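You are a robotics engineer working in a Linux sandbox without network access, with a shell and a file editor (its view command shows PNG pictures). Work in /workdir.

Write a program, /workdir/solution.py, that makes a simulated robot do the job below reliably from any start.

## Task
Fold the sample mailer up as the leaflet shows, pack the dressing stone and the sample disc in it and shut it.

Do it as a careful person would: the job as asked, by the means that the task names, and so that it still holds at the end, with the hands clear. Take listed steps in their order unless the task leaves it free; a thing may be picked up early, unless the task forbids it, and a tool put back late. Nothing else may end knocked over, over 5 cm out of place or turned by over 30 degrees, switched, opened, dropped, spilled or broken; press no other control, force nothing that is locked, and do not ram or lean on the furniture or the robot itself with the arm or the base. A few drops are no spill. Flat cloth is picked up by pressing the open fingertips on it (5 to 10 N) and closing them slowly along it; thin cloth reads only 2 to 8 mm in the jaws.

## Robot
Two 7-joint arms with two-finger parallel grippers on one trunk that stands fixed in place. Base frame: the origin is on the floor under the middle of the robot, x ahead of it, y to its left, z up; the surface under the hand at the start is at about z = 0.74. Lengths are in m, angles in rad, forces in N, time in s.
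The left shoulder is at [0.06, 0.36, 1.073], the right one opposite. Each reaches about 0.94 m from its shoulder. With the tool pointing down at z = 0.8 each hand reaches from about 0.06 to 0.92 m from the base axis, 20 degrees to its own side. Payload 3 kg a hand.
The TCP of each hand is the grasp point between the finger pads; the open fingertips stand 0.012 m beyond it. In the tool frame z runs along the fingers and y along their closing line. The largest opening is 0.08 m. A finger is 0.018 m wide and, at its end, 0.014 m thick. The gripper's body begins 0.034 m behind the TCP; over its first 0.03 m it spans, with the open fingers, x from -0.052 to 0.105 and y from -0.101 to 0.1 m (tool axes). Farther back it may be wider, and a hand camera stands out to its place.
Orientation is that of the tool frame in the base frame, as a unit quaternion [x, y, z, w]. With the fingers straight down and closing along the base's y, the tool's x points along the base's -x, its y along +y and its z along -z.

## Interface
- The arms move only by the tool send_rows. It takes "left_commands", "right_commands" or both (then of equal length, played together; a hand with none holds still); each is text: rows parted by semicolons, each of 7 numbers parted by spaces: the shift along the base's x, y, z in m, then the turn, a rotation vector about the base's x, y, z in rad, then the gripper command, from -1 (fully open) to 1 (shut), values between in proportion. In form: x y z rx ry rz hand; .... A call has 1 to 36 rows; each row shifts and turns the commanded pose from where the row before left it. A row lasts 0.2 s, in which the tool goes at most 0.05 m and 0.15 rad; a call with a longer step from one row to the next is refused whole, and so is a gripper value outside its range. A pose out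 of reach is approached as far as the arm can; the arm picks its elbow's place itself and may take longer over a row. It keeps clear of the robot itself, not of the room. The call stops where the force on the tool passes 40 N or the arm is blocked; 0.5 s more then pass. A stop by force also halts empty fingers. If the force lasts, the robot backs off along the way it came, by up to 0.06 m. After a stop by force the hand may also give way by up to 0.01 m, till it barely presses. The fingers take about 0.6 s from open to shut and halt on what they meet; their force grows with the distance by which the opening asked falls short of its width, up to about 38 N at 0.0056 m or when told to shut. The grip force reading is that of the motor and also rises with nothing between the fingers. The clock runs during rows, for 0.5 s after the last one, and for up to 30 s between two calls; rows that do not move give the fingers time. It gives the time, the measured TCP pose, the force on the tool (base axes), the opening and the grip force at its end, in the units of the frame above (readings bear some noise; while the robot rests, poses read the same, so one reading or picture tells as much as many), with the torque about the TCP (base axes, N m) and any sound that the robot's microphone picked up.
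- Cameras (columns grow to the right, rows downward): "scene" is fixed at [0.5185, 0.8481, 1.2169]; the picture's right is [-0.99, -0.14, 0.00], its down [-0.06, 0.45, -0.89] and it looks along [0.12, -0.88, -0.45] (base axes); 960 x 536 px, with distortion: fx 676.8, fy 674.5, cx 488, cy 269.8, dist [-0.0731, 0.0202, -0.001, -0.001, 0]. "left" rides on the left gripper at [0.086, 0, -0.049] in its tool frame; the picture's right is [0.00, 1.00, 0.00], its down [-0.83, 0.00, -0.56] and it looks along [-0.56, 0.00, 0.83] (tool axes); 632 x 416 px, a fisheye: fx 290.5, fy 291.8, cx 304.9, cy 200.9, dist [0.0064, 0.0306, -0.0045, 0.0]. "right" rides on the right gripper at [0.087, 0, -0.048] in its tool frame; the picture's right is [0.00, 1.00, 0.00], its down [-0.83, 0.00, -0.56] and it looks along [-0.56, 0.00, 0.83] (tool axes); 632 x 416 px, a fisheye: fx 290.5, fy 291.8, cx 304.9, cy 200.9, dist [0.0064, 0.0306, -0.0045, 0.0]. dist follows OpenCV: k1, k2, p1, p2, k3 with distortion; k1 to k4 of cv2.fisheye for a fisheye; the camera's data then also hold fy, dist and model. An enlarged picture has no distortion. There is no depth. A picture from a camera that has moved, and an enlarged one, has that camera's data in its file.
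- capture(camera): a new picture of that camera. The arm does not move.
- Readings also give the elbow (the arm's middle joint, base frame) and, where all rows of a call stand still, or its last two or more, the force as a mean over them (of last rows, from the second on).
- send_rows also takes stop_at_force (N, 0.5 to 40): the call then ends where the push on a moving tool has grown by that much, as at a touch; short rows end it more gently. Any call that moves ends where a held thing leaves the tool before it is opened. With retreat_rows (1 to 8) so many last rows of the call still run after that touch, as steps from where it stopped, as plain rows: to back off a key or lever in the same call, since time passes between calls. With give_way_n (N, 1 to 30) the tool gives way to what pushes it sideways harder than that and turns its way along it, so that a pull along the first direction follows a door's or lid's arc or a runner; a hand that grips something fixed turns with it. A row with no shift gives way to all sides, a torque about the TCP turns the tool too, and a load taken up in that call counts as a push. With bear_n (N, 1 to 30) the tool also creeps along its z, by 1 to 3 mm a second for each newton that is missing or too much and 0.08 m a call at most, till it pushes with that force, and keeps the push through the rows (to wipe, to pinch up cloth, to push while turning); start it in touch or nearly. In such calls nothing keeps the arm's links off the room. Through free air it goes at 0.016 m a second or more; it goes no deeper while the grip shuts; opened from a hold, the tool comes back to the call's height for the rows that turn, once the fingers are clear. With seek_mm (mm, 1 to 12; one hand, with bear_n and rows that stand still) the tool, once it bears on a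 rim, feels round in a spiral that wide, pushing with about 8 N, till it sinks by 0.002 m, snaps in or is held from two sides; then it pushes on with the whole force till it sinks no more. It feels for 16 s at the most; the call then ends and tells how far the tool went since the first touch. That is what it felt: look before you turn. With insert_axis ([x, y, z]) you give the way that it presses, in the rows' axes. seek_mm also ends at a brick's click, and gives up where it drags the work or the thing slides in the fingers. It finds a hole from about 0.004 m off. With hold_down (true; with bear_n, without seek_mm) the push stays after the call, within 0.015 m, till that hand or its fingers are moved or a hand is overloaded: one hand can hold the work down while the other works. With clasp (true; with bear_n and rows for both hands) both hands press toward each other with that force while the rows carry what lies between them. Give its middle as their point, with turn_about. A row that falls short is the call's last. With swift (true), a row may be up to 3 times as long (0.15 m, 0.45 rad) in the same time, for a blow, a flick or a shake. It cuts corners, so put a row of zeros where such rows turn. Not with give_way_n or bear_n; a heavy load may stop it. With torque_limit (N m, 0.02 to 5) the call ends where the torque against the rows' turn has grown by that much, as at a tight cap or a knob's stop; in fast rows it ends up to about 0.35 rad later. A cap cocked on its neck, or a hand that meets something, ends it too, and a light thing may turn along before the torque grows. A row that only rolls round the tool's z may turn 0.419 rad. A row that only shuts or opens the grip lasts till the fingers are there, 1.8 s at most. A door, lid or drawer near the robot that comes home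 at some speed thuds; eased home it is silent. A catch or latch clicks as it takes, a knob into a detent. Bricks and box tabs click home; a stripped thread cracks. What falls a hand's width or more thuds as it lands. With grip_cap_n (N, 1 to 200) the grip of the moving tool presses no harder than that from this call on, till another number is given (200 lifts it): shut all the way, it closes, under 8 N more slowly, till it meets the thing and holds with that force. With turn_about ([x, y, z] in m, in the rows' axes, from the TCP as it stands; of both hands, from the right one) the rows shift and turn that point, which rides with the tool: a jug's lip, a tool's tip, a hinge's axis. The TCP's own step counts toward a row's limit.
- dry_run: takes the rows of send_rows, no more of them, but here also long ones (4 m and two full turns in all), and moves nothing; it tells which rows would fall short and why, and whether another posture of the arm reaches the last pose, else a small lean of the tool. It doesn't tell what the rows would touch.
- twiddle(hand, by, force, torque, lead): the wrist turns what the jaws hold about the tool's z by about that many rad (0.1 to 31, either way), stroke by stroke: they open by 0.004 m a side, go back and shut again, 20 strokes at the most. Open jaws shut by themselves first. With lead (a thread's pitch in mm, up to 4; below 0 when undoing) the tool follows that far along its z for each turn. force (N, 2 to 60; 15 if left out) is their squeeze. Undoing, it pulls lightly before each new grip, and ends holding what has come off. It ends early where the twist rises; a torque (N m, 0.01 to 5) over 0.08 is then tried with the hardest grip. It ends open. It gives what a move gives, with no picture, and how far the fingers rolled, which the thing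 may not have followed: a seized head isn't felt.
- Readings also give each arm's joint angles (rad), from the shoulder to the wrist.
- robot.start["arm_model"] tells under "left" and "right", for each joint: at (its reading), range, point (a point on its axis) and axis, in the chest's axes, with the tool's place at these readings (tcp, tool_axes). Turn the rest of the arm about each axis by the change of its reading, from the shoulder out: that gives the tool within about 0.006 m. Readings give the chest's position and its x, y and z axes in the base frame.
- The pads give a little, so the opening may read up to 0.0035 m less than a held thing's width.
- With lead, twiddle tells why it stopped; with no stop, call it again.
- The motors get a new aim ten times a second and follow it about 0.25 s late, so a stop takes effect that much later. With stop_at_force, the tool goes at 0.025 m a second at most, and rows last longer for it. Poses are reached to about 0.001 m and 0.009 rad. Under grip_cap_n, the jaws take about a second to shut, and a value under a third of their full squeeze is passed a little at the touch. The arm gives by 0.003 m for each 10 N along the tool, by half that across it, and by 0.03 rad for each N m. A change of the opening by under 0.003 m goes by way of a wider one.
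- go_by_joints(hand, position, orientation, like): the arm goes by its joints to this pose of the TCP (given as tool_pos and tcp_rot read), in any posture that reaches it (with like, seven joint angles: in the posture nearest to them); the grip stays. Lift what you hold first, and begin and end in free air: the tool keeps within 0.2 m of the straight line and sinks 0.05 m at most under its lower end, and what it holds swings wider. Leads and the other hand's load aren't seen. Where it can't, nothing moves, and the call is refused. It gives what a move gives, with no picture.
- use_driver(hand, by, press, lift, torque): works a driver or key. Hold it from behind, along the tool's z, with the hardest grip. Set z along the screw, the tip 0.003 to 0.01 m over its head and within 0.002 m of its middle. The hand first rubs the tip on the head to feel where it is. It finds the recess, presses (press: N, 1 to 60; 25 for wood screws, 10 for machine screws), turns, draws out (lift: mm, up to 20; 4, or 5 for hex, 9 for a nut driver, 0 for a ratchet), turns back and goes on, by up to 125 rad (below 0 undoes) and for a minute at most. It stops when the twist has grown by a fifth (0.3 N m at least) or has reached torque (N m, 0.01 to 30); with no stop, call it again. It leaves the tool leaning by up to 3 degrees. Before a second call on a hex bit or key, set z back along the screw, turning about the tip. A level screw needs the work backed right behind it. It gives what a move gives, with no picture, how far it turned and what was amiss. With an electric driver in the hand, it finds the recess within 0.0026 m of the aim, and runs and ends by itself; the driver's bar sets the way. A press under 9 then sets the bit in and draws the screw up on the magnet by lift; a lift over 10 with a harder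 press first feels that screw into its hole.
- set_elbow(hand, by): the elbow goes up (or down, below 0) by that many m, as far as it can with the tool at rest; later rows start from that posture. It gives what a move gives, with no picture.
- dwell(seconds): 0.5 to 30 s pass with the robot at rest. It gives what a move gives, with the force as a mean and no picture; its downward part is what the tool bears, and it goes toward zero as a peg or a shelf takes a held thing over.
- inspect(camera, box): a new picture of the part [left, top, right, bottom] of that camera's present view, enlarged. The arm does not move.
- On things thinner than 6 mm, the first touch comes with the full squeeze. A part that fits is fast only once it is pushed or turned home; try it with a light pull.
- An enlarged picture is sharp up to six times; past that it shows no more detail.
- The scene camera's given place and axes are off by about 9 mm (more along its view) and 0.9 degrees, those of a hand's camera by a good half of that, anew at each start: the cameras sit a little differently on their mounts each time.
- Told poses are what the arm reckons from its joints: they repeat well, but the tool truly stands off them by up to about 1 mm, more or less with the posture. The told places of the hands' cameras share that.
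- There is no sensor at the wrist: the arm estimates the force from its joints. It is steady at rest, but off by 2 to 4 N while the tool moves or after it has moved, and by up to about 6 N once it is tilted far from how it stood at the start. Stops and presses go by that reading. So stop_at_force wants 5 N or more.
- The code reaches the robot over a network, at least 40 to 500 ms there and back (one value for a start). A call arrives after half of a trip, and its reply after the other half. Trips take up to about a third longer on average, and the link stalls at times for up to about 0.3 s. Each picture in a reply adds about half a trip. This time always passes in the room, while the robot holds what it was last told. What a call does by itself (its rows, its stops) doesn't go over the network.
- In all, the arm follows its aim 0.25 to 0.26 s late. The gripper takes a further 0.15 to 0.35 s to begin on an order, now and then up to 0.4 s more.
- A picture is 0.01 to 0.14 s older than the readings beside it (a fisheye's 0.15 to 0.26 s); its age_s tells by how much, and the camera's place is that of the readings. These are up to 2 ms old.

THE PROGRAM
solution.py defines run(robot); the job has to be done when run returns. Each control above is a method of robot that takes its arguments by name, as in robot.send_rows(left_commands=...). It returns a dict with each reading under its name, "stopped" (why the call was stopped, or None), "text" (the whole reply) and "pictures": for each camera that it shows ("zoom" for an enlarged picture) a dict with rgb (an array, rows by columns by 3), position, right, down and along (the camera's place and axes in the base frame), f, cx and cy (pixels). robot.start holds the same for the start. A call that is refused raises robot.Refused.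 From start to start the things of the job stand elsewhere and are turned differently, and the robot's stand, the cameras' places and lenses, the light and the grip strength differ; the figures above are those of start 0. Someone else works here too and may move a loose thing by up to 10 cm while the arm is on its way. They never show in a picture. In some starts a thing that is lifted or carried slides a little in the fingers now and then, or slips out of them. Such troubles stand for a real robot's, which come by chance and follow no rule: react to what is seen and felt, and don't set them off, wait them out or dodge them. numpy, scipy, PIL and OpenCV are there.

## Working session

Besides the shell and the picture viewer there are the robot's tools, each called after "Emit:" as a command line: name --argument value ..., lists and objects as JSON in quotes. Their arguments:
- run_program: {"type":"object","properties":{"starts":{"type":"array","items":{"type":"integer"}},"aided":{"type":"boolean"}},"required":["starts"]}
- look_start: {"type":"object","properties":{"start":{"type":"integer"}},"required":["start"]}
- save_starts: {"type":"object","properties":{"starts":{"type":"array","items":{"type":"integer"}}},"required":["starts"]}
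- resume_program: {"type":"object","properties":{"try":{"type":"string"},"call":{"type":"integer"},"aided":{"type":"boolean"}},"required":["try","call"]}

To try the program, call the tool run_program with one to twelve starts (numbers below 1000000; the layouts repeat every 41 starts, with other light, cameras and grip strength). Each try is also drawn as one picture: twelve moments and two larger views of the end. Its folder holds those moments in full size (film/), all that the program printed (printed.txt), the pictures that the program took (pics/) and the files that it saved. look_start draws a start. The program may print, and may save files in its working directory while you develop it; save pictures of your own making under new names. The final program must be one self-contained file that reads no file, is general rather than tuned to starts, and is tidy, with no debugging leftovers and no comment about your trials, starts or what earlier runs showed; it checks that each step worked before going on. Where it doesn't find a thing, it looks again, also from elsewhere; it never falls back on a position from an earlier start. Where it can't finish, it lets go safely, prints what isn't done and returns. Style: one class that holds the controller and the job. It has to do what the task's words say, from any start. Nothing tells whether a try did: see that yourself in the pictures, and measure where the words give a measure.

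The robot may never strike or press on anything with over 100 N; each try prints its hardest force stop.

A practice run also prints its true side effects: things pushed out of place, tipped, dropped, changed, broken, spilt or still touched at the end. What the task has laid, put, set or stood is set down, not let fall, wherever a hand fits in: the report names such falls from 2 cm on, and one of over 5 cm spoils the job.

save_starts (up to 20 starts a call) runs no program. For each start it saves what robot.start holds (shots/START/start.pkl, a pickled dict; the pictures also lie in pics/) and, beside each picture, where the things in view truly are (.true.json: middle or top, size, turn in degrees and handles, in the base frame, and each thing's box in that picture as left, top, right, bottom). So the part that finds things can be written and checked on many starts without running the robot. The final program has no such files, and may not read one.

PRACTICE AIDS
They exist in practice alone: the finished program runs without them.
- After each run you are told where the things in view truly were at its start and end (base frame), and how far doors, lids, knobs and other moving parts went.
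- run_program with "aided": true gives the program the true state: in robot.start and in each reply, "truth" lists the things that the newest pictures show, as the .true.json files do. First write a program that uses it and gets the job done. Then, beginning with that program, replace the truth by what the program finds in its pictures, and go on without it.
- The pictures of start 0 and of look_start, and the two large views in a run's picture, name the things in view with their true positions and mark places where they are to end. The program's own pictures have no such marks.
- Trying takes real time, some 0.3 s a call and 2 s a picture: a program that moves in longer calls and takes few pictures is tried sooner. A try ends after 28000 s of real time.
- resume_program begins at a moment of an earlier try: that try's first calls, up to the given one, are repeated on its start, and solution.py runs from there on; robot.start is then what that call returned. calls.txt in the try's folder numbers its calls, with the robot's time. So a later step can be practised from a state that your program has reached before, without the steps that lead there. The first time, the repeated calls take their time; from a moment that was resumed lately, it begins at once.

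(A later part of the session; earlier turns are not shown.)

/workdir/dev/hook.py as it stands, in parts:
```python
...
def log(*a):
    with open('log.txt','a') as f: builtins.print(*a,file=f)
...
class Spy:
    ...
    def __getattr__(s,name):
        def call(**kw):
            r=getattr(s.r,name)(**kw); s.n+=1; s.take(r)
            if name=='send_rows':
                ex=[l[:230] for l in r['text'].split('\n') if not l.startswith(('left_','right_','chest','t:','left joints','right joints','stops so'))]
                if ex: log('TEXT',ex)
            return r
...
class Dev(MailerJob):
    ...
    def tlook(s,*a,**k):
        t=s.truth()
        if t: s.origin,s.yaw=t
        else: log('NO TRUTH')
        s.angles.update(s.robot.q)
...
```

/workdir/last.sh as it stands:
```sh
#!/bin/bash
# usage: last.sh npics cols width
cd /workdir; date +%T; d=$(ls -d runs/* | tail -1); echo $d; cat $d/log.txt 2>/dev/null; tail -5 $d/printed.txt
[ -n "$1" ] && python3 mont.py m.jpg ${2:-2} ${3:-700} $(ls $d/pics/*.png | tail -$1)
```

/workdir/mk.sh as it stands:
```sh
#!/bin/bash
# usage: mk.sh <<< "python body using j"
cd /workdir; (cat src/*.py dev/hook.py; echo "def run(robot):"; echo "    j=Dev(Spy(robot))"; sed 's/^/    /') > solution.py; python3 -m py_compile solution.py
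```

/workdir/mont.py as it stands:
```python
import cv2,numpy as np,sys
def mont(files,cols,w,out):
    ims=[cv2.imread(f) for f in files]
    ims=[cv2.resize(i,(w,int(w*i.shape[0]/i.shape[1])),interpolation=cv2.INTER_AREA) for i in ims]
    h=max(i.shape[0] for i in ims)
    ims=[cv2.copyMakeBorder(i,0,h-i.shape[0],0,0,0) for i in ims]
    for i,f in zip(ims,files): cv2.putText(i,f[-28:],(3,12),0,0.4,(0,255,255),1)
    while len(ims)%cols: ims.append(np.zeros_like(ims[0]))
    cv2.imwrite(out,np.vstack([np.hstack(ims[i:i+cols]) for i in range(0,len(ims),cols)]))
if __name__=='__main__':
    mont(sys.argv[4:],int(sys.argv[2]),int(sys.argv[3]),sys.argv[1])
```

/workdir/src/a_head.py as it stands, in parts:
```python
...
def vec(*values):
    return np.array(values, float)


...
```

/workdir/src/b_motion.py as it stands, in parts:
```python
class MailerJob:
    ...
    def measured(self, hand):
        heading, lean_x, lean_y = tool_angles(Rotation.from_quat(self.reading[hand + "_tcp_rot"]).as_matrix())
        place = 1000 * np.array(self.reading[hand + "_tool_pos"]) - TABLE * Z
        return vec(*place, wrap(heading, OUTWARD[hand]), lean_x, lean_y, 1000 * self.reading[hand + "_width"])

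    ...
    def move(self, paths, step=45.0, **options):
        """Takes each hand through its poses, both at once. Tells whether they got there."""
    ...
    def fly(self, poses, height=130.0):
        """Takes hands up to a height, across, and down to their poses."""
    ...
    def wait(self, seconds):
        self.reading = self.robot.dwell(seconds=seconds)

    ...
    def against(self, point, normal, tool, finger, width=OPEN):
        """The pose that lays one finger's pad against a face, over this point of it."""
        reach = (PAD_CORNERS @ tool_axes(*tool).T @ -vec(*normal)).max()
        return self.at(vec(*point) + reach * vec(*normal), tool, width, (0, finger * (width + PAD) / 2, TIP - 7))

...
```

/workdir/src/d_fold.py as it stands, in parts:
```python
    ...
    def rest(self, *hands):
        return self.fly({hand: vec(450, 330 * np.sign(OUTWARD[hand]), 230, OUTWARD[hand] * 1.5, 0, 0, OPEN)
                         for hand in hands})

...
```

```bash
cd /workdir; sed -n 14,24p runs/021*/calls.txt; sed -i "s/log('TEXT',ex)/log('TEXT #%d'%s.n,ex)/" dev/hook.py; grep -h -i "stop" runs/00[6-9]*/printed.txt runs/01[0-5]*/printed.txt runs/01[0-5]*/log.txt | cut -c1-200 | head -40
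```

```text
14 30.6 s send_rows
15 31.8 s send_rows
16 35.9 s send_rows
17 38.3 s send_rows
18 40.6 s send_rows
19 47.7 s send_rows
20 58.3 s dwell
21 60.9 s send_rows
22 62.0 s send_rows
23 67.3 s send_rows
24 69.6 s send_rows
STOPPED stopped in row 8 (left hand): the force on the tool passed its limit at 40 N (the readings are from after the stop); the commanded pose is now the measured one
STOPPED stopped in row 8 (right hand): the force on the tool passed its limit at 40 N (the readings are from after the stop); the commanded pose is now the measured one
STOPPED stopped in row 5 (right hand): the force on the tool passed its limit at 40 N (the readings are
STOPPED stopped in row 4 (right hand): the force on the tool passed its limit at 40 N (the readings are
STOPPED stopped in row 11 (right hand): the force on the tool passed its limit at 40 N (the readings ar
STOPPED stopped in row 4 (right hand): the force on the tool passed its limit at 40 N (the readings are
STOPPED stopped in row 6 (right hand): the force on the tool passed its limit at 40 N (the readings are
STOPPED stopped in row 4 (right hand): the force on the tool passed its limit at 40 N (t
```

View /workdir/runs/021_start16/film.png

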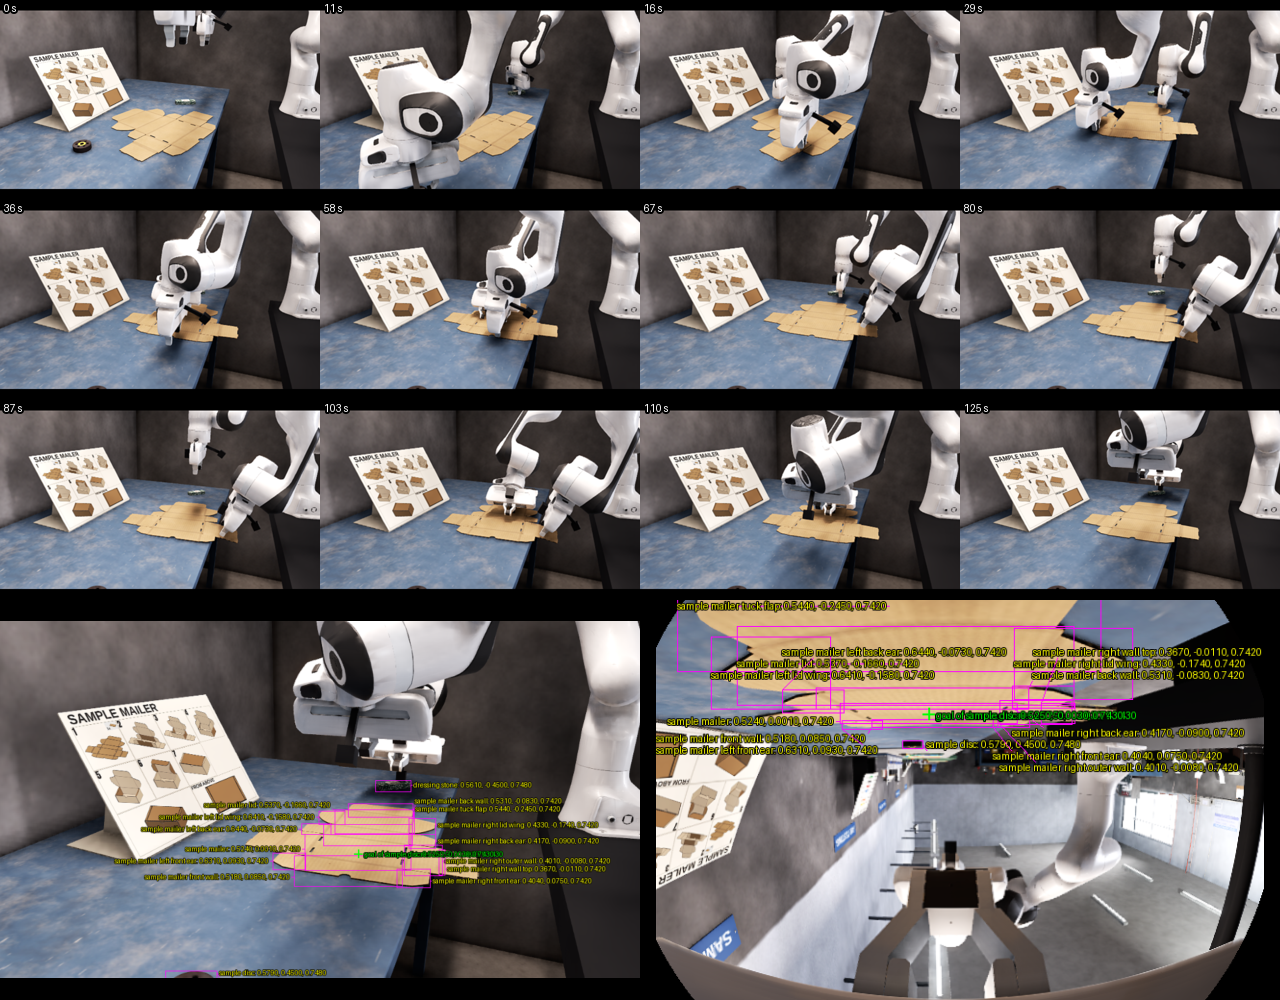

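```bash
cd /workdir; ./mk.sh <<'E'
j.tlook(); j.rest('left'); h='right'
def st(tag): log(tag,'t=%.1f'%j.reading['t'],'aim %.1f'%(j.aim[h][2]-P[2]),'at',j.measured(h)[:3]-P[:3],'F',np.array(j.reading[h+'_ft_force']))
up=lambda d:P+vec(0,0,d,0,0,0,0)
for name,P in (('vert shut',j.against((0,22,3),Z,(90,0,0),0,0)),('lean open',j.against((-30,22,3),Z,(90,0,30),0))):
    log(name); j.fly({h:up(30)},60); j.move({h:up(4)},step=6); st('free')
    for d in (2,1,0,-1,-2,-3,-4,-5,-6):
        j.move({h:up(d)},step=0.5); st('step')
    for i in range(2): j.wait(0.5); st('wait')
    for v in (0.6,1.2,2.4):
        j.move({h:up(4)},step=3); j.move({h:up(-4)},step=v); st('v%.1f'%v)
    j.move({h:up(3)},step=3); j.move({h:[up(3)]*8},bear_n=15,hold_down=True,insert_axis=[0,0,-1]); st('bear')
    for i in range(2): j.wait(0.5); st('wait')
    j.aim[h][:6]=j.measured(h)[:6]; j.move({h:up(10)},step=3); st('off')
E
```

```text
(no output)
```

Emit:
resume_program --try "021_start16" --call 15 --aided true

```text
start 16: the program ran to its end; ended at 102 s after 49 calls; force stops 0; side effects: sample box is still touched; picture: runs/022_start16/film.png
truly, at the start (base frame, m): sample mailer middle [0.529, 0.054, 0.741], turned -108.0 degrees; dressing stone middle [0.575, -0.263, 0.748], turned 28.0 degrees; sample mailer inside top [0.533, 0.053, 0.743], turned -108.0 degrees; sample disc middle [0.755, 0.285, 0.748], turned 93.0 degrees; sample mailer right inner wall middle [0.471, -0.128, 0.741], turned to 0.0 degrees (shut 90.0, open 0.0); sample mailer right wall top middle [0.481, -0.096, 0.741], turned to 0.0 degrees (shut 90.0, open 0.0); sample mailer left front ear middle [0.485, 0.188, 0.741], turned to -0.0 degrees (shut 90.0, open 0.0); sample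 mailer right outer wall middle [0.492, -0.064, 0.741], turned to -0.0 degrees (shut 90.0, open 0.0); sample mailer right back ear middle [0.574, -0.079, 0.741], turned to 0.0 degrees (shut 90.0, open 0.0); sample mailer left wall top middle [0.577, 0.205, 0.741], turned to 0.0 degrees (shut 90.0, open 0.0); sample mailer left inner wall middle [0.588, 0.236, 0.741], turned to 0.0 degrees (shut 90.0, open 0.0); sample mailer left outer wall middle [0.567, 0.172, 0.741], turned to -0.0 degrees (shut 90.0, open 0.0); sample mailer right front ear middle [0.416, -0.029, 0.741], turned to -0.0 degrees (shut 90.0, open 0.0); sample mailer right lid wing middle [0.658, -0.096, 0.741], turned to 0.0 degrees (shut 90.0, open 0.0); sample mailer front wall middle [0.449, 0.08, 0.741], turned to 0.0 degrees (shut 90.0, open 0.0); sample mailer left back ear middle [0.643, 0.137, 0.741], turned to 0.0 degrees (shut 90.0, open 0.0)
truly, at the end (base frame, m): sample mailer middle [0.53, -0.005, 0.741], turned -177.0 degrees; dressing stone middle [0.561, -0.45, 0.748], turned 46.0 degrees; sample mailer inside top [0.53, -0.009, 0.743], turned -177.0 degrees; sample disc middle [0.579, 0.45, 0.748], turned 48.0 degrees; sample mailer back wall middle [0.535, -0.09, 0.742], turned to 0.0 degrees (shut 90.0, open 0.0); sample mailer left outer wall middle [0.654, 0.002, 0.742], turned to 0.3 degrees (shut 90.0, open 0.0); sample mailer left back ear middle [0.648, -0.082, 0.742], turned to 0.0 degrees (shut 90.0, open 0.0); sample mailer front wall middle [0.525, 0.079, 0.742], turned to 0.1 degrees (shut 90.0, open 0.0); sample mailer left wall top middle [0.688, 0.004, 0.742], turned to 0.2 degrees (shut 90.0, open 0.0); sample mailer left front ear middle [0.639, 0.084, 0.742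], turned to 0.6 degrees (shut 90.0, open 0.0); sample mailer lid middle [0.539, -0.172, 0.742], turned to -0.0 degrees (shut 90.0, open 0.0); sample mailer right back ear middle [0.421, -0.094, 0.742], turned to 0.2 degrees (shut 90.0, open 0.0); sample mailer right outer wall middle [0.406, -0.012, 0.742], turned to 0.0 degrees (shut 90.0, open 0.0); sample mailer left lid wing middle [0.643, -0.167, 0.742], turned to 0.0 degrees (shut 90.0, open 0.0); sample mailer left inner wall middle [0.721, 0.005, 0.742], turned to -0.0 degrees (shut 90.0, open 0.0); sample mailer right front ear middle [0.412, 0.072, 0.742], turned to 0.1 degrees (shut 90.0, open 0.0)
truly, parts that move: sample mailer right inner wall turns from 90 (shut) to 0 (open) degrees: 0 at the start, 0 to 0 on the way, -0 at the end; sample mailer right wall top turns from 90 (shut) to 0 (open) degrees: 0 at the start, 0 to 0 on the way, -0 at the end; sample mailer left front ear turns from 90 (shut) to 0 (open) degrees: -0 at the start, -0 to 0.6 on the way, 0.6 at the end; sample mailer right outer wall turns from 90 (shut) to 0 (open) degrees: -0 at the start, -0 to 0.1 on the way, 0 at the end; sample mailer right back ear turns from 90 (shut) to 0 (open) degrees: 0 at the start, 0 to 0.2 on the way, 0.2 at the end; sample mailer left wall top turns from 90 (shut) to 0 (open) degrees: 0 at the start, 0 to 0.2 on the way, 0.2 at the end; sample mailer left inner wall turns from 90 (shut) to 0 (open) degrees: 0 at the start, 0 to 0 on the way, -0 at the end; sample mailer left outer wall turns from 90 (shut) to 0 (open) degrees: -0 at the start, -0 to 0.6 on the way, 0.3 at the end
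```

```bash
cd /workdir; ./last.sh
```

```text
16:18:17
runs/022_start16
vert shut
free t=39.2 aim 4.0 at [-0.5  0.3  3.8] F [-1.4 -3.3 -0.3]
step t=40.8 aim 2.0 at [-0.5  0.2  1.7] F [-1.2 -3.6 -0.7]
step t=41.9 aim 1.0 at [-0.4  0.5  0.8] F [-0.4 -2.8 -1.1]
step t=43.1 aim -0.0 at [-0.4  0.2  0.3] F [-0.7 -2.7  0.5]
step t=44.2 aim -1.0 at [-0.4  0.2  0.3] F [-1.  -3.1  2.4]
step t=45.4 aim -2.0 at [-0.4  0.2  0.3] F [-1.6 -3.9  4.9]
step t=46.5 aim -3.0 at [-0.4  0.2  0.3] F [-2.6 -4.3  7.1]
step t=47.7 aim -4.0 at [-0.4  0.2  0.2] F [-3.5 -5.   9.6]
step t=48.9 aim -5.0 at [-0.3  0.3  0.2] F [-4.  -5.4 11.7]
step t=50.0 aim -6.0 at [-0.2  0.4  0.2] F [-4.8 -5.8 13.9]
wait t=51.1 aim -6.0 at [-0.2  0.4  0.2] F [-4.9 -5.6 13.8]
wait t=52.1 aim -6.0 at [-0.1  0.4  0.2] F [-4.9 -5.6 13.7]
v0.6 t=56.8 aim -4.0 at [-0.2  0.7  0.1] F [-3.6 -3.3  9.3]
v1.2 t=59.9 aim -4.0 at [-0.3  1.1  0.2] F [-2.5 -3.7  9.2]
v2.4 t=62.4 aim -4.0 at [-0.  -0.   0.3] F [-4.  -6.   7.5]
bear t=65.8 aim 3.0 at [0.6 0.9 0.1] F [-5.  -5.6 14.9]
wait t=66.8 aim 3.0 at [0.6 0.9 0.1] F [-5.  -5.6 14.8]
wait t=67.9 aim 3.0 at [0.6 0.9 0.1] F [-5.  -5.6 14.7]
off t=69.2 aim 10.0 at [-1.4 -1.   3.3] F [-0.1 -2.4 -2.1]
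lean open
free t=72.5 aim 4.0 at [-0.9 -0.5  2. ] F [-4.2 -3.4 10.3]
step t=74.1 aim 2.0 at [-0.9 -0.5  1.9] F [-6.1 -4.3 16.6]
step t=75.3 aim 1.0 at [-0.8 -0.5  1.9] F [-5.6 -4.  15.7]
step t=76.4 aim 0.0 at [-0.8 -0.5  1.9] F [-6.3 -4.3 18.3]
step t=77.6 aim -1.0 at [-0.8 -0.4  1.8] F [-7.3 -4.6 20.8]
step t=78.7 aim -2.0 at [-0.7 -0.4  1.8] F [-7.8 -4.9 23.4]
step t=79.9 aim -3.0 at [-0.7 -0.4  1.8] F [-8.6 -5.3 25.8]
step t=81.1 aim -4.0 at [-0.6 -0.4  1.8] F [-9.2 -5.4 28.4]
step t=82.2 aim -5.0 at [-0.6 -0.3  1.7] F [-9.7 -5.5 30.6]
step t=83.4 aim -6.0 at [-0.5 -0.3  1.7] F [-7.8 -4.2 32.4]
wait t=84.5 aim -6.0 at [-0.5 -0.3  1.7] F [-7.6 -4.1 32.1]
wait t=85.5 aim -6.0 at [-0.5 -0.3  1.7] F [-7.5 -4.2 32.1]
v0.6 t=90.2 aim -4.0 at [-0.4 -0.3  1.8] F [-6.9 -3.9 26.8]
v1.2 t=93.3 aim -4.0 at [-0.4 -0.3  1.8] F [-7.3 -4.1 26.9]
v2.4 t=95.8 aim -4.0 at [-0.4 -0.1  1.8] F [-7.4 -4.1 26.4]
bear t=99.2 aim 3.0 at [-0.4 -0.1  1.9] F [-4.  -2.6 13.9]
wait t=100.2 aim 3.0 at [-0.4 -0.1  1.9] F [-4.  -2.7 13.8]
wait t=101.3 aim 3.0 at [-0.4 -0.1  1.9] F [-4.  -2.7 14. ]
off t=102.4 aim 10.0 at [-0.8 -0.6  2.3] F [-1.3 -1.1 -2.1]
```

```bash
cd /workdir && ls && wc -l src/* dev/*.py
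```

```text
__pycache__
dev
dump.py
geo.py
last.sh
m.jpg
m2.jpg
mk.sh
mont.py
pics
runs
shots
solution.py
src
start0
  120 src/a_head.py
  109 src/b_motion.py
  133 src/d_fold.py
   15 src/e_items.py
   17 dev/e1.py
   24 dev/e2.py
   14 dev/e3.py
   28 dev/e4.py
   19 dev/e5.py
   21 dev/e6.py
   14 dev/e7.py
   55 dev/hook.py
  110 dev/lib.py
   75 dev/model.py
   26 dev/opt2.py
   25 dev/opt3.py
   19 dev/opt4.py
   22 dev/opt_ear.py
   27 dev/rect.py
   24 dev/survey.py
   16 dev/top.py
  913 total
```

```bash
cd /workdir && cat src/a_head.py src/b_motion.py
```

```text
"""Folds the sample mailer, packs the dressing stone and the sample disc, and shuts it.

Lengths are in mm and angles in degrees; heights count from the table.
The mailer frame has its origin under the middle of the floor panel, u along its long side
and v toward the lid. A hand pose is [x, y, z, heading, lean x, lean y, opening]: the TCP, the
side that the hand camera is on, and how far the wrist leans over toward x and y.
"""
import itertools

import cv2
import numpy as np
from scipy.spatial.transform import Rotation

RAD = np.pi / 180
X, Y, Z = np.eye(3)
TABLE = 740.0
HANDS = ("left", "right")
OUTWARD = {"left": 90.0, "right": -90.0}
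OTHER = {"left": "right", "right": "left"}
OPEN = 80.0
TIP = 12.0
PAD = 13.5
PAD_CORNERS = np.array([(x, y, z) for x, z in ((-5, 7), (5, 7), (-9, 3), (9, 3), (-9, -11), (9, -11))
                        for y in (-PAD / 2, PAD / 2)])


class Unfinished(Exception):
    """A step of the job could not be done."""


def vec(*values):
    return np.array(values, float)


def cos(angle):
    return np.cos(angle * RAD)


def sin(angle):
    return np.sin(angle * RAD)


def wrap(angle, middle=0.0, span=360.0):
    return (angle - middle + span / 2) % span - span / 2 + middle


def turn(axis, angle):
    return cv2.Rodrigues(np.asarray(axis, float) * (angle * RAD))[0]


def tool_axes(heading, lean_x, lean_y):
    upright = vec((cos(heading), sin(heading), 0), (sin(heading), -cos(heading), 0), (0, 0, -1))
    return turn((-lean_y, lean_x, 0), 1) @ upright


def tool_angles(axes):
    up = -axes[:, 2]
    side = np.hypot(up[0], up[1]) + 1e-12
    lean_x, lean_y = up[:2] / side * np.arctan2(side, up[2]) / RAD
    camera = turn((lean_y, -lean_x, 0), 1) @ axes[:, 0]
    return np.arctan2(camera[1], camera[0]) / RAD, lean_x, lean_y


def blend(table, key):
    """The row of a table that lies at this value of its first column, without that column."""
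    table = np.array(table, float)
    return np.array([np.interp(key, table[:, 0], column) for column in table.T[1:]])


def steps(first, last, size):
    return np.linspace(first, last, int(np.ceil(abs(last - first) / size)) + 1)


def cut_panels():
    """name -> (parent, a point of the crease, the crease's axis, outline) of the flat blank."""
    panels = {}

    def add(name, parent, crease, outward, outline):
        outline = cv2.convexHull(np.float32(outline))[:, 0]
        panels[name] = (parent, vec(*crease, 1.5), np.cross(vec(*outward, 0), Z),
                        np.c_[outline, np.full(len(outline), 1.5)])

    def both(half):
        return half + [(-u, v) for u, v in half]

    add("floor", None, (0, 0), (1, 0), both([(93.3, -54), (93.3, 54)]))
    add("front", "floor", (0, -54), (0, -1), both([(90, -114.4), (90, -54)]))
    add("back", "floor", (0, 54), (0, 1), both([(90, 54), (90, 115)]))
    add("lid", "back", (0, 115), (0, 1), both([(82, 115), (82, 219.6)]))
    add("tuck", "lid", (0, 219.6), (0, 1),
        both([(79.5, 219.6), (79.5, 254), (77, 264), (69.5, 271.5), (59.5, 274)]))
    ear = ((0, 2.5), (49.3, 6.5), (49.3, 43), (24, 57), (0, 58.5))
    wing = ((0, 3.5), (9, 4.5), (19, 9), (28, 16), (38, 26), (46, 36), (53, 47), (53, 82), (3, 99), (0, 99))
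    for s in (1, -1):
        for wall, f in (("front", -1), ("back", 1)):
            add((wall + " ear", s), wall, (s * 90, f * 84.5), (s, 0),
                [(s * (90 + out), f * (54 + up)) for out, up in ear])
        for name, parent, rim in (("outer", "floor", ((93.3, 55), (154.3, 55))),
                                  ("top", ("outer", s), ((154.3, 51), (161.1, 51))),
                                  ("inner", ("top", s), ((161.1, 51), (219.3, 48)))):
            add((name, s), parent, (s * rim[0][0], 0), (s, 0),
                [(s * u, f * v) for u, v in rim for f in (1, -1)])
        add(("wing", s), "lid", (s * 82, 166.3), (s, 0), [(s * (82 + out), 115 + up) for out, up in wing])
    return panels


PANELS = cut_panels()


def fold(angles):
    """name -> (rotation, shift) that takes a panel from the flat blank to its folded place."""
    placed = {None: (np.eye(3), np.zeros(3))}
    for name, (parent, crease, axis, _) in PANELS.items():
        rotation, shift = placed[parent]
        bend = turn(axis, angles.get(name, 0.0))
        placed[name] = (rotation @ bend, shift + rotation @ (crease - bend @ crease))
    del placed[None]
    return placed


class MailerJob:
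    """The controller of both arms and the job that they do."""

    def __init__(self, robot):
        self.robot = robot
        self.reading = robot.start
        self.aim = {hand: self.measured(hand) for hand in HANDS}
        self.origin = np.zeros(3)
        self.yaw = 0.0
        self.angles = dict.fromkeys(PANELS, 0.0)
        self.side = 1
        self.heard = ""

    # ------------------------------------------------------------------ moving

    def measured(self, hand):
        heading, lean_x, lean_y = tool_angles(Rotation.from_quat(self.reading[hand + "_tcp_rot"]).as_matrix())
        place = 1000 * np.array(self.reading[hand + "_tool_pos"]) - TABLE * Z
        return vec(*place, wrap(heading, OUTWARD[hand]), lean_x, lean_y, 1000 * self.reading[hand + "_width"])

    def rows_through(self, hand, poses, step):
        """One pose for each row on the way through these poses, at most step apart."""
        rows, last = [], self.aim[hand]
        for pose in np.array(poses, float).reshape(-1, 7):
            pose[3] = wrap(pose[3], OUTWARD[hand])
            swing = np.linalg.norm((pose - last)[3:6]) if np.hypot(*last[4:6]) < 1 else np.abs(pose - last)[3:6].sum()
            count = max(1, int(np.ceil(max(np.linalg.norm((pose - last)[:3]) / step, swing / 7.5) - 1e-6)))
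            rows += [np.r_[row[:6], pose[6]] for row in np.linspace(last, pose, count + 1)[1:]]
            last = pose
        return rows

    def move(self, paths, step=45.0, **options):
        """Takes each hand through its poses, both at once. Tells whether they got there."""
        rows = {hand: self.rows_through(hand, poses, step) for hand, poses in paths.items()}
        count = max(map(len, rows.values()))
        for first in range(0, count, 36):
            commands = {}
            for hand, poses in rows.items():
                lines = []
                for index in range(first, min(count, first + 36)):
                    last, pose = self.aim[hand], poses[min(index, len(poses) - 1)].copy()
                    pose[:3] = last[:3] + np.round(pose[:3] - last[:3], 1)
                    swing = Rotation.from_matrix(tool_axes(*pose[3:6]) @ tool_axes(*last[3:6]).T).as_rotvec()
                    grip = np.clip(1 - 2 * pose[6] / OPEN, -1, 1)
                    lines.append(" ".join("%.6f" % n for n in (*(pose - last)[:3] / 1000, *swing, grip)))
                    self.aim[hand] = pose
                commands[hand + "_commands"] = "; ".join(lines)
            self.reading = self.robot.send_rows(**commands, **options)
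            self.heard += self.reading["text"]
            short = any(np.abs(self.measured(hand) - self.aim[hand])[:6].max() > 12 for hand in rows)
            if self.reading["stopped"] or short:
                for hand in HANDS:
                    self.aim[hand][:6] = self.measured(hand)[:6]
                return False
        return True

    def fly(self, poses, height=130.0):
        """Takes hands up to a height, across, and down to their poses."""
        paths = {}
        for hand, pose in poses.items():
            up, over = self.aim[hand].copy(), np.array(pose, float)
            up[2], over[2] = max(up[2], height), max(over[2], height)
            paths[hand] = [up] * int(up[2] > self.aim[hand][2]) + [over] * int(over[2] > pose[2]) + [pose]
        return self.move(paths)

    def shifted(self, hand, by=(0, 0, 0), back=0.0, width=None):
        """The hand's pose, shifted in the base frame and drawn back along its fingers."""
        pose = self.aim[hand].copy()
        pose[:3] += vec(*by) - back * tool_axes(*pose[3:6])[:, 2]
        pose[6] = pose[6] if width is None else width
        return pose

    def grip(self, hand, width, **options):
        self.move({hand: self.shifted(hand, width=width)}, **options)
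        return self.measured(hand)[6]

    def wait(self, seconds):
        self.reading = self.robot.dwell(seconds=seconds)

    def at(self, point, tool, width, spot=(0, 0, TIP)):
        """The pose that puts a spot of the tool on a point of the mailer frame.

        Everything is given as for the mailer's right side, and is mirrored when self.side is -1.
        """
        place = (vec(*point) - tool_axes(*tool) @ vec(*spot)) * (self.side, 1, 1)
        heading = tool[0] if self.side > 0 else 180 - tool[0]
        to_base = turn(Z, self.yaw)
        lean = to_base @ (self.side * tool[1], tool[2], 0)
        return vec(*(self.origin + to_base @ place), heading + self.yaw, *lean[:2], width)

    def against(self, point, normal, tool, finger, width=OPEN):
        """The pose that lays one finger's pad against a face, over this point of it."""
        reach = (PAD_CORNERS @ tool_axes(*tool).T @ -vec(*normal)).max()
        return self.at(vec(*point) + reach * vec(*normal), tool, width, (0, finger * (width + PAD) / 2, TIP - 7))

    def behind(self, panel, flat, angles, tool, finger, width=OPEN):
        """The pose that lays a pad against the outside of a panel, at a point of the flat blank."""
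        rotation, shift = fold(angles)[panel]
        return self.against(rotation @ vec(*flat, 0) + shift, -rotation[:, 2], tool, finger, width)

    def settle(self, poses):
        """Lowers hands gently on to poses that lie a little under what they meet."""
        heights = (22, 14, 9, 6.5, 5, 3.7, 2.4, 1.2, 0)
        return self.move({hand: [pose + vec(0, 0, h, 0, 0, 0, 0) for h in heights] for hand, pose in poses.items()})

    def land(self, poses, height=130.0):
        above = {hand: pose + vec(0, 0, 35, 0, 0, 0, 0) for hand, pose in poses.items()}
        return self.fly(above, height) and self.settle(poses)
```

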